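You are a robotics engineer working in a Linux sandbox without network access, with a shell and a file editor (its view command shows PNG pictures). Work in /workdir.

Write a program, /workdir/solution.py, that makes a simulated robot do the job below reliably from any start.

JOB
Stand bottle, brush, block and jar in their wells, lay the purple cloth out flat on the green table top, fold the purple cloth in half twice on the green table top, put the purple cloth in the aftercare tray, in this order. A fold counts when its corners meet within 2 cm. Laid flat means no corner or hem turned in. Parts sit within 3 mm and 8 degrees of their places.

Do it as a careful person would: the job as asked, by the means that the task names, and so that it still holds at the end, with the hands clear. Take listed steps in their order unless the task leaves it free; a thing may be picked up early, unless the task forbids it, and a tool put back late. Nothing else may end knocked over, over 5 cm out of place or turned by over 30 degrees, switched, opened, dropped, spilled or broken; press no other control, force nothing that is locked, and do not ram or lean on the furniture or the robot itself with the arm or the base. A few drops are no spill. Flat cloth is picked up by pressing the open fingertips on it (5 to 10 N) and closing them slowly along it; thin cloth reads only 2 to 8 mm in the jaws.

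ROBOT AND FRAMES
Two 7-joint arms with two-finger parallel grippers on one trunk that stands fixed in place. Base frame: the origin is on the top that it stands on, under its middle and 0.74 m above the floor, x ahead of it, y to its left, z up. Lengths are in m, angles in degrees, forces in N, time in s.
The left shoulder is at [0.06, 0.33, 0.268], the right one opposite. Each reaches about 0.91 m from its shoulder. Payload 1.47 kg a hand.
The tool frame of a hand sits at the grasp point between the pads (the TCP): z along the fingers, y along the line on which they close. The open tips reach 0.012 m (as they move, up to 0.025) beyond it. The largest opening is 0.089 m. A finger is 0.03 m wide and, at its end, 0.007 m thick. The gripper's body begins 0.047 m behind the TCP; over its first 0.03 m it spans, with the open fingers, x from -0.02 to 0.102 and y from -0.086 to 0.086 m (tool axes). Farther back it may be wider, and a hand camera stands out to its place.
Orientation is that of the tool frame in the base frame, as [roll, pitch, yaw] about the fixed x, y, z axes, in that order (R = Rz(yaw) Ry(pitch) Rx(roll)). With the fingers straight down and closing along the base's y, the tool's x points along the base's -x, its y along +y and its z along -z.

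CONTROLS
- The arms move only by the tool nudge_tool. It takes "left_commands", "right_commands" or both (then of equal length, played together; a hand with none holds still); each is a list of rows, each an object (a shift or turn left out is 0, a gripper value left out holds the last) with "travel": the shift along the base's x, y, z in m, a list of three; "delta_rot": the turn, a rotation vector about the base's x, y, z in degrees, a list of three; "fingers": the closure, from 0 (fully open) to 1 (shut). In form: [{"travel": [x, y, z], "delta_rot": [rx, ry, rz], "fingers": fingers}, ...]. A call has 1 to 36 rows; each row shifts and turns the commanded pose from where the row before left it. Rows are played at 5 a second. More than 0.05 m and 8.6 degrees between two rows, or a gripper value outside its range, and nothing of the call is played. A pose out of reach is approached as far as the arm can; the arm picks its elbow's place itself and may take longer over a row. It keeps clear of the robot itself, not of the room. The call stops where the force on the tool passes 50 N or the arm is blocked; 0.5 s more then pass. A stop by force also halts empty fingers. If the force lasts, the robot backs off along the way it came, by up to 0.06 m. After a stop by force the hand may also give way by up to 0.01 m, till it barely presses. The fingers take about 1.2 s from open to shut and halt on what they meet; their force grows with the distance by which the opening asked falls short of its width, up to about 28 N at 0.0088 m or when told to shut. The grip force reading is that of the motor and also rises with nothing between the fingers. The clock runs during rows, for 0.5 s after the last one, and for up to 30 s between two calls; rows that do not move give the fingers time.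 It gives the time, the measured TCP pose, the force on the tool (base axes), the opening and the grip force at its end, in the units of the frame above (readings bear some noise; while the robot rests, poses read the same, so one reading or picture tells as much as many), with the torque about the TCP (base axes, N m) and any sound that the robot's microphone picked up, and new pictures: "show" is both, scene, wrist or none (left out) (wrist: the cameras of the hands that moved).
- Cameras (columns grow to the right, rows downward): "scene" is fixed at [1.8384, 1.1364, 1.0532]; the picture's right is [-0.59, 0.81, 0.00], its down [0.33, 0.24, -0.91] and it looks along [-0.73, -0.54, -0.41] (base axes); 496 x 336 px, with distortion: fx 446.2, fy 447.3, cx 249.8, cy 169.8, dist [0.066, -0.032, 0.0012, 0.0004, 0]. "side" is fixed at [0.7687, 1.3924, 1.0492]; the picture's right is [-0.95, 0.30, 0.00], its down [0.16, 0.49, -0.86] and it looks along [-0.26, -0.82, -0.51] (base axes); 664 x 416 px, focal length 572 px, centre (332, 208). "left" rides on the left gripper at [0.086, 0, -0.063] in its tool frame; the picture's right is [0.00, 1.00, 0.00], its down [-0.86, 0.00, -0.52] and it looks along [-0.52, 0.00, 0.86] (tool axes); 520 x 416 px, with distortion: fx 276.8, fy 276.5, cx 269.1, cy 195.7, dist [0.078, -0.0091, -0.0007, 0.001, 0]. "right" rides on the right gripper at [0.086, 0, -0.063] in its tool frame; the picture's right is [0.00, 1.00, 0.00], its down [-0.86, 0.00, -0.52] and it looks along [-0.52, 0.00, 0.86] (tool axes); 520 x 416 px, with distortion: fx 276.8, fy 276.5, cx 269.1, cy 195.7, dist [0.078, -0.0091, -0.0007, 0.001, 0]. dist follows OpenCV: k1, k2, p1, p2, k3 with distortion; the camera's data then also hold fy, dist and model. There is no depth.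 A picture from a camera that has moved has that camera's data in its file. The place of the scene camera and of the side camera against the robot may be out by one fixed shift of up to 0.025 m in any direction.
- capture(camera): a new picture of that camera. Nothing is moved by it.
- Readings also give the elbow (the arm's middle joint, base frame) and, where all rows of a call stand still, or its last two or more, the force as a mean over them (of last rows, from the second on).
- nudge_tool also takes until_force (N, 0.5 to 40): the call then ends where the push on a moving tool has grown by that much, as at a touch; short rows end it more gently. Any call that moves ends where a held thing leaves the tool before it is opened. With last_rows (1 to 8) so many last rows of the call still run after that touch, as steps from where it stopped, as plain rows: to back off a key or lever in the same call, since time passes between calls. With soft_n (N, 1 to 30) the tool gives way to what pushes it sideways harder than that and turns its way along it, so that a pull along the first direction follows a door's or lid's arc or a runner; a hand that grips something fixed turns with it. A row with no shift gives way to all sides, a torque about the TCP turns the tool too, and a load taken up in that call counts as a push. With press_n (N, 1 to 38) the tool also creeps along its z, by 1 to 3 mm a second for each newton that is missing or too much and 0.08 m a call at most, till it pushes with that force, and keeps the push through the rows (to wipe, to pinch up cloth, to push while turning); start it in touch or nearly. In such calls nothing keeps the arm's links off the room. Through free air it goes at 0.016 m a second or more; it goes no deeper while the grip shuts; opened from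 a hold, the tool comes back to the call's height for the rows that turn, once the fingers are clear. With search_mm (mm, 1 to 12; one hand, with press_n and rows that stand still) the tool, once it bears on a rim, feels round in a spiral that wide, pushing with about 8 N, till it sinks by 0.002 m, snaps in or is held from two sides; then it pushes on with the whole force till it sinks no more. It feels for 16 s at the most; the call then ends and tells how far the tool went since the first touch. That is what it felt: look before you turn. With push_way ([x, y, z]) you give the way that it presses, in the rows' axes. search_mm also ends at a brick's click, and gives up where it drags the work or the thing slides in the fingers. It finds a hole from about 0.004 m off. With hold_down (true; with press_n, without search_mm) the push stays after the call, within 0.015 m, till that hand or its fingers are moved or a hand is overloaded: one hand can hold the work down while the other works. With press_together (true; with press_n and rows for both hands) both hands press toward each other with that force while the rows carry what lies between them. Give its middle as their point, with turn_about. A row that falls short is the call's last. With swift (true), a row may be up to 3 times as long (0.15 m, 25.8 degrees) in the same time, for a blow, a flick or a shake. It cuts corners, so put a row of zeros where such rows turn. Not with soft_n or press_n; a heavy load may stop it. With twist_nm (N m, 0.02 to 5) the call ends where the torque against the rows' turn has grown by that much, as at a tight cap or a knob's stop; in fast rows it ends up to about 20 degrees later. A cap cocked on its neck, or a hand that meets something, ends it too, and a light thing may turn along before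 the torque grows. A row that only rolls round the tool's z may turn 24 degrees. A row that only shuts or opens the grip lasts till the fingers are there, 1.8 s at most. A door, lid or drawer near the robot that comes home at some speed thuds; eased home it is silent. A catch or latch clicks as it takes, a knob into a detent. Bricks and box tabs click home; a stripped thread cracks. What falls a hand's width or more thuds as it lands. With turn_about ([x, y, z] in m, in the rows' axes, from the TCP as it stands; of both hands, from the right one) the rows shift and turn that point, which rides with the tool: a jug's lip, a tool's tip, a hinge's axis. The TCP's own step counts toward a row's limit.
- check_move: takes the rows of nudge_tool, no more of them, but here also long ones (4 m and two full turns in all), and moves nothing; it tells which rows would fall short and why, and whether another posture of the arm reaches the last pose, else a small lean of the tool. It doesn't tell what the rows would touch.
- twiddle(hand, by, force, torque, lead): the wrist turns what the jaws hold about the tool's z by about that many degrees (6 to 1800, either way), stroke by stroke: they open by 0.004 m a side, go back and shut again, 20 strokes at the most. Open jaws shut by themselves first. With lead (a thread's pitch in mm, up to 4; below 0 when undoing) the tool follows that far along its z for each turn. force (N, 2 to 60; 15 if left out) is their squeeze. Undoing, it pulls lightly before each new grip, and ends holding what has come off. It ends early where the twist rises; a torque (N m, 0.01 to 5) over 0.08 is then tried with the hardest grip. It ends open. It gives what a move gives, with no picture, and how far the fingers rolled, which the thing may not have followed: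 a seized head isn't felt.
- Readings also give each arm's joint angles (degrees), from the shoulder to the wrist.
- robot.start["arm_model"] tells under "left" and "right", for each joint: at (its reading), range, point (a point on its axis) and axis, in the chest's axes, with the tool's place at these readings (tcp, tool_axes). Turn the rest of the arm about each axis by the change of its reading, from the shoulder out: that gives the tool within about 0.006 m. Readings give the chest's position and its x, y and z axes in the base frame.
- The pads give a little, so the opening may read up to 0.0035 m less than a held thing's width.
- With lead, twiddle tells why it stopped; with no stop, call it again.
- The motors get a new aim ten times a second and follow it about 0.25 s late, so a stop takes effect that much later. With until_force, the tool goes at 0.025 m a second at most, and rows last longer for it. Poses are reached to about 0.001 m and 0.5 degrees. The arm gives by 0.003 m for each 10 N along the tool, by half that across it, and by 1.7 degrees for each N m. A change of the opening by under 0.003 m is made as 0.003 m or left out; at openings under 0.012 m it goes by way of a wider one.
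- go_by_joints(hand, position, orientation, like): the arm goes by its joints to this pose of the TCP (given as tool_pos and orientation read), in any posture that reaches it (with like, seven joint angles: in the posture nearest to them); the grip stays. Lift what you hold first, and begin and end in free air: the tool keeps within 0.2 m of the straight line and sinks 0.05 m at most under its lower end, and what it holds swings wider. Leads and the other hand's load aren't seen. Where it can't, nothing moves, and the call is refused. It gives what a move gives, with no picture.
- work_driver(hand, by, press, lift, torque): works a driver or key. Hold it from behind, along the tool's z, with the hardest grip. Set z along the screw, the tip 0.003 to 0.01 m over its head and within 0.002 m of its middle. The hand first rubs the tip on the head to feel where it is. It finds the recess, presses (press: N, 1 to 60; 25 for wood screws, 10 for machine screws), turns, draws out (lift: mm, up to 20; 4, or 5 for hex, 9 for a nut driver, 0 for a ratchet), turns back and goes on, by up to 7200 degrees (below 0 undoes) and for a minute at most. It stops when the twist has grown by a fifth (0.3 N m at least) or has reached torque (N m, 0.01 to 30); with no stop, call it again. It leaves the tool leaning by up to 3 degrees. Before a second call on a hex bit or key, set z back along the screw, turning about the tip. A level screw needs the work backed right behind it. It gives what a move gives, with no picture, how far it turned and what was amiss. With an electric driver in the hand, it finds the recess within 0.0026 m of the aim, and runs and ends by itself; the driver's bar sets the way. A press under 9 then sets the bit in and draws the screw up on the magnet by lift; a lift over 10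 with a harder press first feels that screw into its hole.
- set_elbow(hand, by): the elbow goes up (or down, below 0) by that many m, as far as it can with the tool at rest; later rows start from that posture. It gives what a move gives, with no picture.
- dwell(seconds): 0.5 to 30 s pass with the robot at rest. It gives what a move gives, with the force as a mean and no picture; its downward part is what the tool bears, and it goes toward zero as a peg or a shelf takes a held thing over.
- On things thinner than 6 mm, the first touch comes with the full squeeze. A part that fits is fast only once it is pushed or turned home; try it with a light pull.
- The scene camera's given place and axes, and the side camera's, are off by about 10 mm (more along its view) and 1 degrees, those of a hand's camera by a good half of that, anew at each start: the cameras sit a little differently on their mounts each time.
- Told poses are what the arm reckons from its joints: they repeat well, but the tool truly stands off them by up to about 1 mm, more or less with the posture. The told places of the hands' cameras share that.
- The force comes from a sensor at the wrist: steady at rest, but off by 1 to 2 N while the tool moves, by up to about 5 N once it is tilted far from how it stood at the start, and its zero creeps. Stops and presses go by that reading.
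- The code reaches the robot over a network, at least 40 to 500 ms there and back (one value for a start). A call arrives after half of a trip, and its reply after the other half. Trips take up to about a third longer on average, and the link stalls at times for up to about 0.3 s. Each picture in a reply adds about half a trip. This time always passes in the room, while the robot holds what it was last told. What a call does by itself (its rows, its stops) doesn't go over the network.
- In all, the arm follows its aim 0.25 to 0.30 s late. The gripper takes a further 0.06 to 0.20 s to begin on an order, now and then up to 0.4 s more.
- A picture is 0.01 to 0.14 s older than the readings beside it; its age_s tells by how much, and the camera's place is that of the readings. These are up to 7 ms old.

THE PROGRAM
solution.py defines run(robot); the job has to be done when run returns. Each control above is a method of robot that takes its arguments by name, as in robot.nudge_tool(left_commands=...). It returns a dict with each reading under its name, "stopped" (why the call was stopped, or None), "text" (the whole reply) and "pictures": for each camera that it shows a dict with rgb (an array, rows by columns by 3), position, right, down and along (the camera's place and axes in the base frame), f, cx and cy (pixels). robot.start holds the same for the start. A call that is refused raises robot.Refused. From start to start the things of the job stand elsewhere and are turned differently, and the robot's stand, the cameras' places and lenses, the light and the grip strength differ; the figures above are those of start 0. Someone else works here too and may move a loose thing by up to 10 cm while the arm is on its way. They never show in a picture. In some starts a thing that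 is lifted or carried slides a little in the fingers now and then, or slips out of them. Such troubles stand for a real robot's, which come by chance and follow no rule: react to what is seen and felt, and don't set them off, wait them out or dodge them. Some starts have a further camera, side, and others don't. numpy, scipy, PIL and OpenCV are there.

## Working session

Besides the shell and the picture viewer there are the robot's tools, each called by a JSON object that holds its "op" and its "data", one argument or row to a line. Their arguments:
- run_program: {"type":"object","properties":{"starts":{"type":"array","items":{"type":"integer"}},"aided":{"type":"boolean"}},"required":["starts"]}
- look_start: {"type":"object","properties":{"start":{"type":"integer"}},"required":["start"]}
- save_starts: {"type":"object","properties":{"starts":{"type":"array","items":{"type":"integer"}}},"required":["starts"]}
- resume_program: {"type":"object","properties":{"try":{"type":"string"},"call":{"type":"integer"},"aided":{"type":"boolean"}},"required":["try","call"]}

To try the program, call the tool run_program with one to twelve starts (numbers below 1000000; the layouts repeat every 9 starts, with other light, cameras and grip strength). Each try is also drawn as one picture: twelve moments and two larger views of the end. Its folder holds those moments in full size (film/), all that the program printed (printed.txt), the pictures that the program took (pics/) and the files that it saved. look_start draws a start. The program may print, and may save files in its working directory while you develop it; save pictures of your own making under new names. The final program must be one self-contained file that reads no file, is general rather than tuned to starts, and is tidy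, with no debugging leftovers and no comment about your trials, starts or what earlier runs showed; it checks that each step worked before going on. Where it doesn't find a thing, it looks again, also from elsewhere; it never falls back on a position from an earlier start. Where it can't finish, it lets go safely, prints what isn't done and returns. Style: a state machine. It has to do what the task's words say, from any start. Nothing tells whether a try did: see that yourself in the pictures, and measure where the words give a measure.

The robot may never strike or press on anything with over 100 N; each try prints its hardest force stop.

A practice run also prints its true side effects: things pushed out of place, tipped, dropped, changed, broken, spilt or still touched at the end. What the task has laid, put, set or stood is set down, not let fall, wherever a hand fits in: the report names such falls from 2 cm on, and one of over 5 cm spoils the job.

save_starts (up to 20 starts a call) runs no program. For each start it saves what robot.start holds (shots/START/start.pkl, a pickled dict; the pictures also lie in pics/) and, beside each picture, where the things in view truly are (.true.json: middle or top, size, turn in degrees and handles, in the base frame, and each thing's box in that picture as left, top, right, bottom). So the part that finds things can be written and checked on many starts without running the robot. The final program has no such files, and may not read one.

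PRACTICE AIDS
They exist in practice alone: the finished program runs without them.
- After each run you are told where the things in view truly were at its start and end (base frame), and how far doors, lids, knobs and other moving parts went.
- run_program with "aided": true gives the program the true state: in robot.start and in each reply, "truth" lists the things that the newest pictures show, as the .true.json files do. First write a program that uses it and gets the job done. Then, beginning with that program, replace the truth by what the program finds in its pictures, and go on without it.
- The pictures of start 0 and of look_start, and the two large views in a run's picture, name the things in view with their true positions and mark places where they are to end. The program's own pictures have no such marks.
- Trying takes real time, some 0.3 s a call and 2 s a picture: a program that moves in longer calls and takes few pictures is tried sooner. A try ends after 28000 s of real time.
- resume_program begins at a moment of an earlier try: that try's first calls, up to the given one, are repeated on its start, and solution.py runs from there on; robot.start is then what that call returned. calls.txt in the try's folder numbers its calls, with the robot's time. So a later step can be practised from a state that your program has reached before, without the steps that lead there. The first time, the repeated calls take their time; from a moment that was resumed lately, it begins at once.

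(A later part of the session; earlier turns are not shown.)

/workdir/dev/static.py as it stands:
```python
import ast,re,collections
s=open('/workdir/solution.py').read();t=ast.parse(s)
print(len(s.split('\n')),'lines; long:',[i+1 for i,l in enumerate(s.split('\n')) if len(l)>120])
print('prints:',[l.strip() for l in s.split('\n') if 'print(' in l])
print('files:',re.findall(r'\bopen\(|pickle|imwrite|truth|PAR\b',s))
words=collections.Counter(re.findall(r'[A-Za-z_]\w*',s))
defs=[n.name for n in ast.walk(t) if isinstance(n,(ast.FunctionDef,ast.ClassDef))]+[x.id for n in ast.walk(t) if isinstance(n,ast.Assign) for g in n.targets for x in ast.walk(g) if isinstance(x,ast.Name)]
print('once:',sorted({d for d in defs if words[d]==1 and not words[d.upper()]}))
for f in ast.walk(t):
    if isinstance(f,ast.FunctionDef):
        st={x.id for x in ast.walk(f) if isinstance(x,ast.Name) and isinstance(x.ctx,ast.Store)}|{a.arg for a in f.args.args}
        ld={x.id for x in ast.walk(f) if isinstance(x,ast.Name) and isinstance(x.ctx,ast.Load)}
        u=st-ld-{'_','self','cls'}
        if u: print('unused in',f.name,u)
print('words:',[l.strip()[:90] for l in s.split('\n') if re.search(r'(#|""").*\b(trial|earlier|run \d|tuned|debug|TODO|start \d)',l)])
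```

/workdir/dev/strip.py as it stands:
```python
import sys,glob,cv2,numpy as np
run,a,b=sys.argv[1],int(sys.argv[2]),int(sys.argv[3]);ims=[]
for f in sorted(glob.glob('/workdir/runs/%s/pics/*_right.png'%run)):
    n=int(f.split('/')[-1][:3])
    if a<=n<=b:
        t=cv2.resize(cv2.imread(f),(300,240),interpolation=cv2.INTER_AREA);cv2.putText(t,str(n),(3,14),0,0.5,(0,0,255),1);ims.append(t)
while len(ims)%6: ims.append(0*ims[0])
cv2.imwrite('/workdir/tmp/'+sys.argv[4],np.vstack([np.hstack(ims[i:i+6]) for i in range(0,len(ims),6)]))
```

View /workdir/tmp/m1.png

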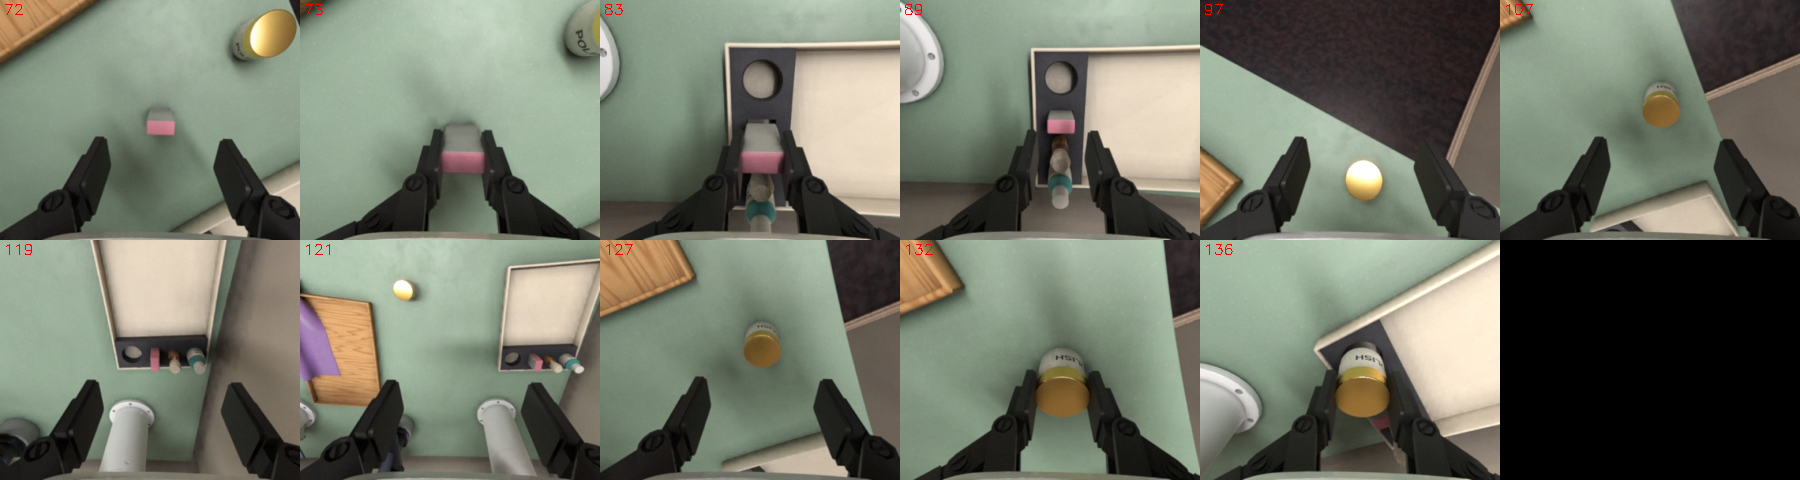

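View /workdir/tmp/m2.png

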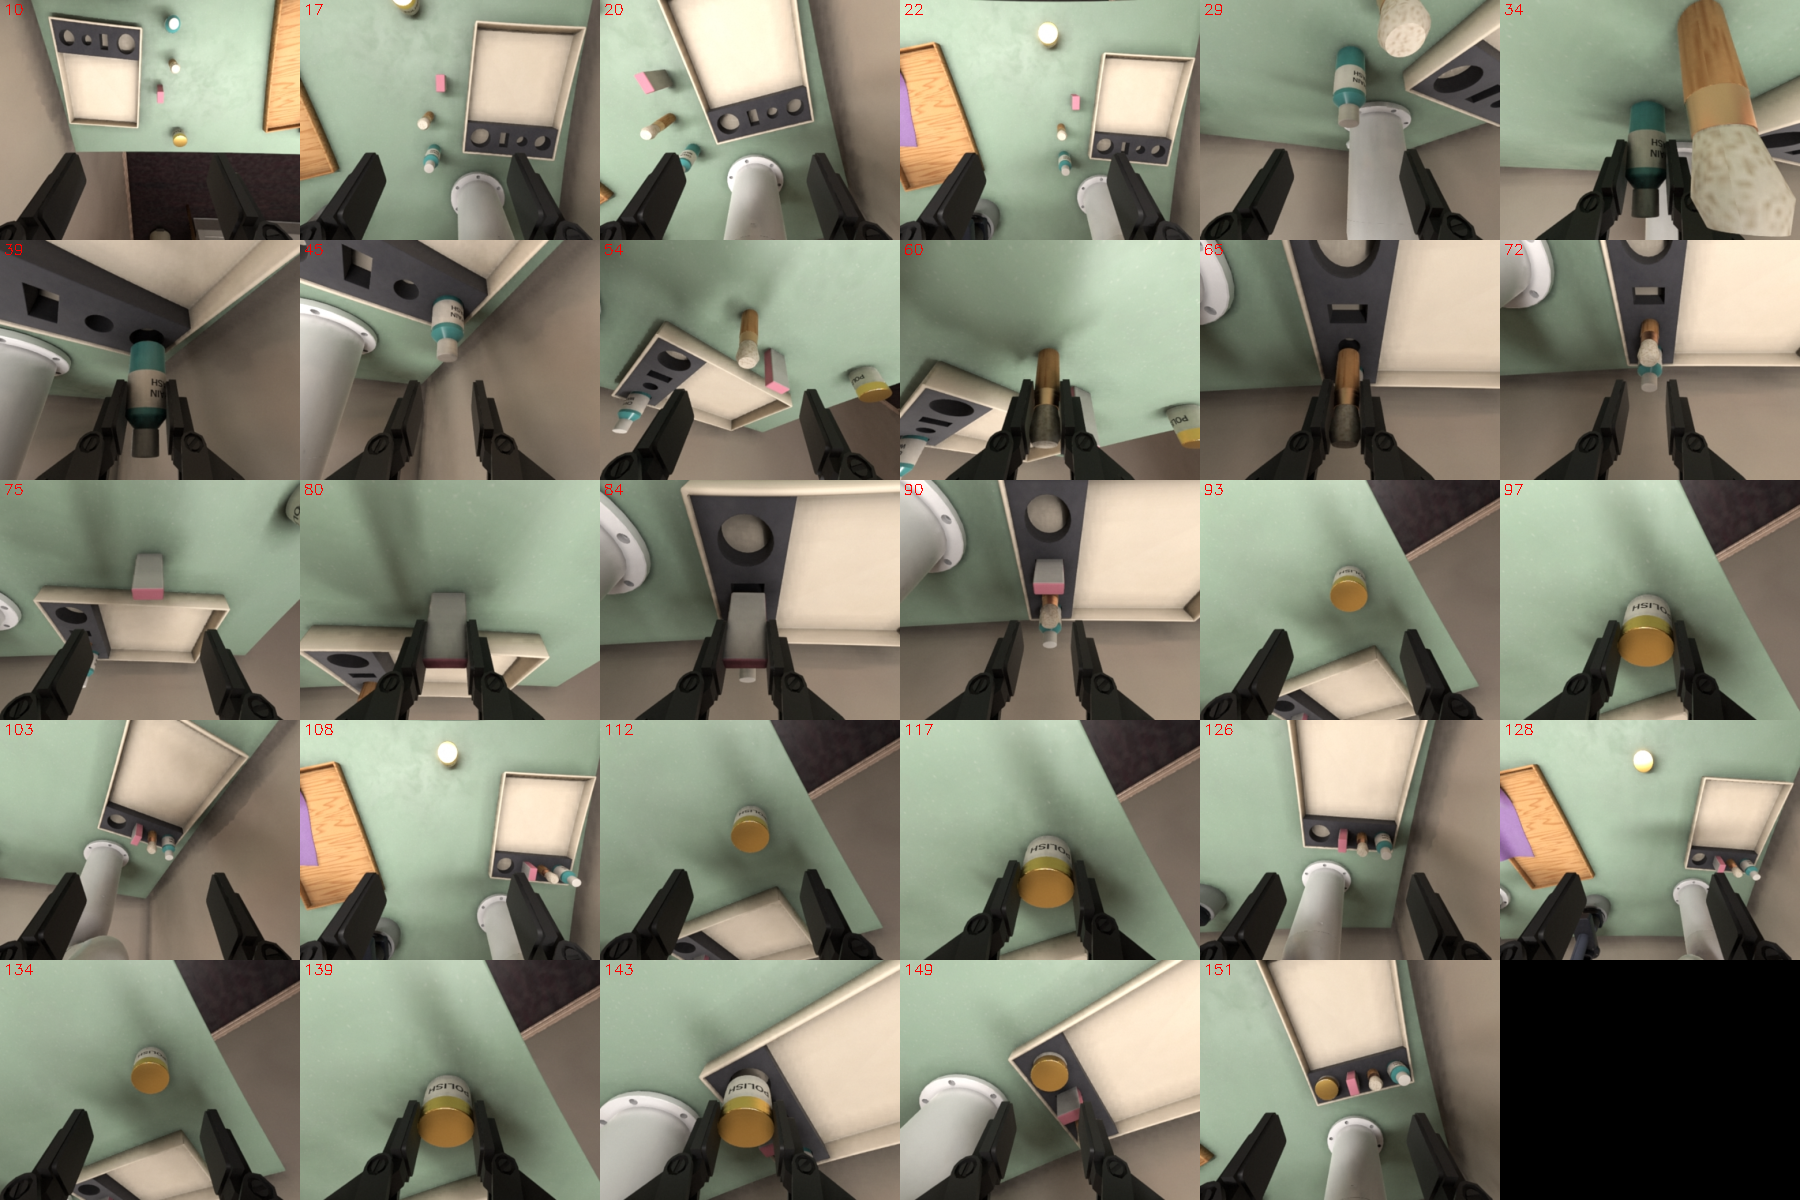

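```bash
cd /workdir && cmp solution.py tmp/final_v3.py && cmp solution.py runs/137_start478903/solution.py && echo same && python3 dev/static.py && grep -n "^import\|^from" solution.py && grep -n '#\|"""' solution.py | cut -c1-170 | head -230
```

```text
same
2443 lines; long: []
prints: ['print(f"{state.name}: {trouble}")', 'print("Not done: " + ", ".join(undone) + "." if undone else "The job is done.")']
files: []
once: ['__matmul__']
words: []
7:import collections
8:import copy
9:import enum
10:import itertools
11:from dataclasses import dataclass, field, replace
13:import cv2
14:import numpy as np
15:from scipy import ndimage, optimize
16:from scipy.spatial.transform import Rotation
1:"""Stand four parts in their wells, lay the cloth flat, fold it twice and put it in the tray.
6:"""
21:# The fixed room.
29:# The gripper.
35:    """A step did not go as planned; the state machine decides what follows."""
39:    """The hands cannot get at the thing as it lies."""
42:# What measuring raises when a picture holds too little to measure.
46:# ---------------------------------------------------------------- geometry
77:    """Fingers down.  The camera faces along `yaw`; `tilt` leans the wrist the same way."""
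93:        """Shifted by by[:3] and turned by by[3:], both in its own axes."""
116:    """The poses after the first on a polyline, at most a step apart."""
127:    """An obstacle: a box with rounded upright edges, standing on the origin of its pose."""
142:# ---------------------------------------------------------------- the arms' shape and joints
144:# The things on the table to the left, and the sign that stands at its back.
150:    """How far the fingertips stand beyond the TCP; the linkage swings on an arc."""
159:    """Points on the fingers, in the tool frame."""
169:    """Points on the knuckles, the gripper's body and its camera, in the tool frame."""
182:    """The least gap between the hand at these poses and the obstacles, table and side wall."""
191:    """Forward and inverse kinematics and clearances; all methods take batches of postures."""
210:        """TCP positions, tool axes, and each joint's point and axis."""
222:        """The least joint motion toward the goal, and how far off the goal was."""
233:        """The postures that the controller passes along the poses, and which paths hold."""
243:        """A spread of postures that reach the goal, with the wrist bent either way."""
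253:        """The Jacobian's least singular value; near zero the joints must race to follow."""
262:        """Centres of the balls (radii in RADII) that cover the arm from shoulder to fingertips."""
273:        """The least gap to walls, mast, the next table's things, own column and the other arm's balls.
276:        """
293:        """The gap, or less where a joint nears its end or would race; 5 degrees count as 1 cm."""
300:        """The gap, for postures in which the hand is to be above everything on the table."""
308:        """Postures between which straight joint motions lead through free air to the goal, if any."""
339:        """A straight joint motion, cut into pieces in which the tool hardly strays or dips."""
347:# ---------------------------------------------------------------- driving the robot
350:    """The robot with its commanded poses, and moves that are checked before they are made."""
393:        """Play rows, given for each hand; return why the robot stopped early, if it did."""
416:        """Rows that take the hands through their waypoints in step, easing in and out."""
437:        """Move along waypoints; a stop that was not asked for is Trouble.
440:        """
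453:        """Take hands that have let go away; they may be stopped once, for having lost touch."""
459:        """Bring the fingers to these openings, in even steps."""
465:        """For each starting posture, the arm's least margin along the poses."""
471:        """The posture at the first pose from which the others are best followed, and its margin."""
483:        """Postures at the paths' starts that let both arms follow them in step, and their margin."""
507:        """Take an empty hand through free air to a pose from which `then` can be followed.
510:        """
540:        """Follow a route; the next move is reckoned from where the hand has really come to rest."""
545:        """Lift the hand above everything on the table, as far as the arm keeps clear; it may lean a little."""
556:        """Whether the controller itself expects to follow these waypoints."""
561:        """Lower what the hands hold till it rests, open them, and lift them clear."""
576:        """Take a raised hand that is close to its own arm's column forward, away from it."""
583:        """The first pair of paths that suits the arms well, else the best that will do, and their postures."""
594:        """Take both hands to the start of a pair of paths from the first plan that offers one, and return it."""
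604:        """Set the fingertips down, one hand after the other, till they push with about that force."""
615:        """Press the fingertips on the cloth, slide it along the table with them, and lift off."""
622:        """Press the open fingertips on the cloth and shut them along it, while the hands drift."""
630:        """Rise with one finger under cloth that overhangs the table, and shut the other one down on it."""
644:        """Move with cloth in the hands.  If one of them loses it, go on, so that the other sets it down."""
657:        """Open or shut by steps; with a drift, a unit vector, one finger of each hand stands still."""
668:        """Look down on a point, from the first of the yaws that the arm can take with ease."""
683:        """Change posture by the joints, along a route that keeps clear of everything."""
711:# ---------------------------------------------------------------- pictures
713:# Colours, as bits so that they can be joined, and their log(R/G), log(B/G) against the table's.
722:    """A hand's camera: its told seat in the tool frame, the correction to it, and the table's tint."""
732:        """The hand pose that shows the point clear of the fingers, from `height` above the table."""
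739:    """A hand camera's picture, with a colour label for each pixel."""
768:        """Where the rays through these pixels meet the level plane at height z."""
781:        """This view with the convex bodies, each given by points, counted as hiding what is behind."""
792:        """This view for a thing in the hand, which the fingers do not hide."""
816:        """The greenest common tint among the bright pixels that show the table's plane."""
827:        """The pixels that the hand's own fingers hide."""
840:# ---------------------------------------------------------------- finding a known shape
844:    """Points on a thing's surface, their normals, and the colours that each may show."""
860:        """For each pose, from 0 to 1, how well the views show these colours.
864:        """
878:        """The best pose near the given ones, and its match; with `level`, at their height and tilt."""
898:    """Where the largest patches of these colours lie, were they at height z."""
910:    """Poses, turned by the yaws from the axes `rest`, that put the thing's `anchor` on each spot."""
916:    """The vertices of a convex body that make its outline in the view, in order."""
924:    """Points a few pixels apart on a closed loop, with their pixels and the outward normals."""
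938:    """The offset of the clearest edge along each normal, and its strength.
942:    """
963:    """A fitted pose, the share of its outline that the pictures bear out, and the points seen."""
975:    """Move the thing till its outline lies on the pictures' edges.
979:    """
1016:    """Find the thing and the camera's place on its mount together, from several first guesses."""
1033:    """Samples on the straight edges of the open fingers, as visible_samples gives them."""
1050:    """The loop's samples, less those under the fingers or the colours `covers`.
1053:    """
1068:    """Those of the samples that lie inside a box in their thing's own frame."""
1073:# ---------------------------------------------------------------- the things of the job
1080:    """Points along the sides of a level rectangle."""
1092:    stance = 0.176  # from its middle to where it bears on the table
1110:    """The aftercare tray; its x axis points from the wells to the cloth's compartment."""
1122:        """The tray against the table, the dark insert against the tray, and the wells' mouths."""
1141:        """The insert and the compartment's three outer walls."""
1154:    """A part; its frame has the origin in the middle of its foot and z along its axis.
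1158:    """
1173:        """Ways to look for it: its axes, the headings to try, a colour, the point that shows it, a skin."""
1181:        """The merit and pose of the best fit, standing or else lying on the floor at that height."""
1192:        """The same for any attitude; it takes views from two places."""
1204:        """The merit of a likely pose, 0 if it does not convince, and that pose refined."""
1214:    """A turned part, from convex `pieces` of (z, radius) and `bands` of (z, z, slope, colours), in mm."""
1237:    """Seen from straight above it is just its lid, which may be white with glare."""
1246:    """The buffing block: pink all round, but for its two broad grey faces."""
1281:    """A thing of which only the outline inside a box, in its own frame, is to count."""
1304:# ---------------------------------------------------------------- planning a part's transfer
1308:    """How the right hand takes a part from `pick` to `place`."""
1327:    """The hand's pose on an upright part, in the part's frame, and the part's width there."""
1335:    """Waypoints from above one place to above another: low where there is room, else over the top."""
1362:    """Transfers of a standing part into its well, each with its cost."""
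1379:    """Hand poses that shut on the part, in whatever attitude it is, along a level line; with its width there."""
1398:    """The axes R, turned the shortest way so that `axis` comes to point along `to`."""
1403:    """Poses on the table at the spot, with their costs: upright, or else lying with its top turned from the arm."""
1421:    """Transfers of a part that has fallen, or stands hemmed in, to a free spot on the table."""
1442:    """Choose a grasp and an arm posture that take the part to its well or, failing that, to a better place.
1445:    """
1458:    """The cheapest option that the arm can carry out with a margin."""
1485:# ---------------------------------------------------------------- the cloth's outline
1488:# Its outline in a picture, where the corners look rounded: flat, folded once and folded twice.
1494:    """The cloth as one picture shows it."""
1495:    outline: np.ndarray  # on the table, counterclockwise, 2 mm a point
1496:    cut: np.ndarray  # the points where it runs out of sight
1531:        """The middle of the near side of the tightest rectangle round it, facing the far one."""
1538:        """The middle of its far side, with the axes of near_side."""
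1546:        """The outermost points toward the near right, far right, far left and near left."""
1552:        """The lengths of the right, far, left and near side."""
1556:        """How far inside the outline each point lies."""
1561:        """The point if it lies on the cloth, else the nearest one that lies well on it."""
1568:        """How far to the left of the pose the middle between the side hems lies, or None if they don't both show."""
1574:        """Whether it is an even rectangle of that length along x and that width, with all its corners."""
1583:        """Pairs of corners with a whole side of the cloth between them, as (flaw, corner, corner).
1587:        """
1604:    """The middle of the table's far edge, which runs along the y axis of its pose."""
1612:# ---------------------------------------------------------------- ways of the hands with the cloth
1615:MOST_SHIFT = 0.04  # of the wooden tray, to make room
1616:FOLD_SKEW = 0.5  # lets the lower layer reach farther, by what the outside of the second fold takes up
1620:    """The pose that puts the shut fingertips at the point."""
1625:    """Each hand's poses at the ends of a bar, given as rows of (middle, bearing, roll, length).
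1628:    """
1637:    """The paths for a bar, with each hand's camera facing either way along it."""
1642:    """Where the cloth can be swept out with the most room at its sides, and that room."""
1655:    """Where along the wooden tray's right side to push and how far, for the most room from the least shift."""
1667:    """From a pinch near the middle of the cloth's right edge, off any rim, across the spot to the aftercare tray."""
1693:    """Where to pinch the cloth near the ends of the hem a-b."""
1700:    """From pinches at a and b, up till the cloth hangs free, and out over the table's edge."""
1715:    """A sweep that starts as this one does, but ends well on the table."""
1720:    """For each hem, the likeliest first, the ways to take it; turning the cloth over comes second."""
1729:    """Fingertips stroke the near corners outward, press on them, and draw the cloth back to the spot.
1732:    """
1755:    """From a pinch at both ends of the cloth's middle line, up, and out toward the left to the crease's place."""
1765:OVERHANG = 0.018  # of the far corner that reaches least
1766:PACKET_GRIP = 0.029  # past the bulge of the crease, which the upper finger would drag along
1770:    """Where to press on the folded cloth and where to slide that place, unless its end overhangs as it should."""
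1782:    """The pose, rolled from those axes toward the table, that puts the far fingertip's inner edge at the point."""
1789:    """Poses that bring one finger up under cloth that overhangs the table's edge, and those in which they shut."""
1799:    """Poses that scoop up the hem at `far`, turn it over onto `near`, and come away; the hands lean apart."""
1811:    """Poses that scoop up the packet by its crease, swing it round to face the tray, and draw it over the rim."""
1831:# ---------------------------------------------------------------- what stands where
1834:    """Where the trays and the parts were last seen."""
1864:        """The view as it shows a part in the hand: only parts that stand before it hide it."""
1872:        """Refit the aftercare tray, or find it anew; say whether it was seen."""
1897:        """Whether the views show the part standing on the floor of its well."""
1906:        """Look for a loose part where it was, standing, lying and leaning; note and return its pose."""
1934:        """Find the loose parts, those of unique colour first; return the ones not seen."""
1941:        """The part's seat, by the edges round its well, where the camera's errors are the held part's."""
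1950:    """The held part's pose in the tool frame, free to have slid or turned between the pads."""
1963:    """The held part, shifted sideways till its foot lies on the picture's edges if they bear that out."""
1970:    """The held part's pose: as it was gripped, unless the picture shows that it has slid since."""
1978:# ---------------------------------------------------------------- the job
2010:    """The state machine.  Each state's method does its step and returns the next state."""
2050:        """Free the hands, then look afresh at what is to be done."""
2057:        """Say what, if anything, is not done, and leave the hands empty and clear."""
2071:    # ------------------------------------------------------------ looking round
2074:        """Look at the table from several sides, to find the trays and the cameras' true places."""
2092:        """A picture of the aftercare tray from its far side, where no part hides another."""
2105:        """See which parts stand in their wells, and look for the others from more and more places."""
2120:    # ------------------------------------------------------------ the parts
2123:        """Hover over the part and make sure that it still stands there."""
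2163:        """Line the part up with its well by a picture that shows both, and lower it in."""
2197:        """Set the held part down where it came from, so that the hand is free to look round."""
2212:    # ------------------------------------------------------------ the cloth
2220:        """Get the whole cloth into one picture, looking where it should be and then elsewhere."""
2240:        """See how the cloth lies, and so what is to be done with it next."""
2270:        """Where the trays stand too close for the cloth, ease the wooden one aside."""
2288:        """Pinch the middle of the cloth's right edge and draw it out onto the free table."""
2303:        """Take the cloth by two corners, let it hang, and sweep it out till that hem hangs over the table's edge.
2307:        """
2330:        """Press on the near corners and slide the cloth back onto the table, which smooths its far hem."""
2342:        """Lift the flat cloth by its middle line, so that its halves meet, and sweep them out together."""
2360:        """The shift that brings a hand over the cloth's middle line, by a close look at the end that it hovers over."""
2368:        """Scoop up the strip's end where it overhangs the table, and turn it over like a page."""
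2385:        """The cloth's corners and the table's edge; a look from the opposite side cancels the camera's error."""
2396:        """Scoop up the packet by its crease and lay it into the tray's compartment."""
2408:        """See that the folded cloth lies within its compartment, and the parts still in their wells."""
2427:        """Press spread fingertips on the folded cloth, and slide it to where it is wanted."""
```

```bash
cd /workdir && python3 dev/strip.py 136_start1030 20 130 m1.png
```

```text
(no output)
```

View /workdir/tmp/m1.png

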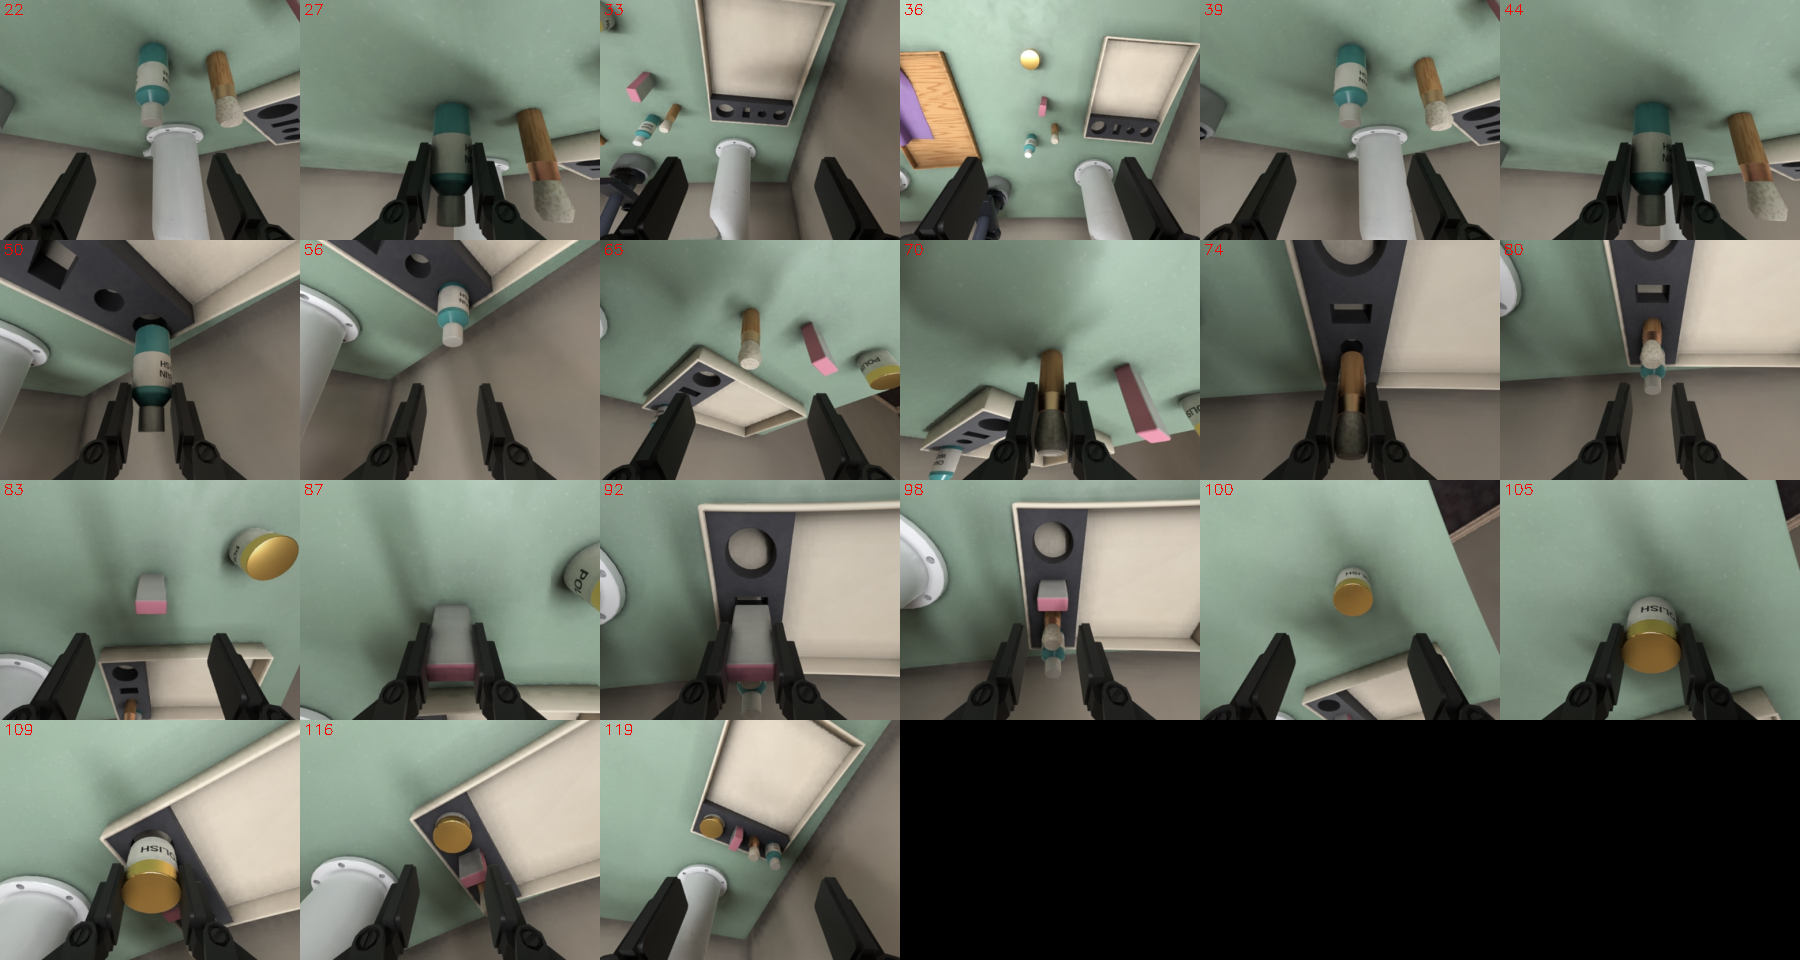

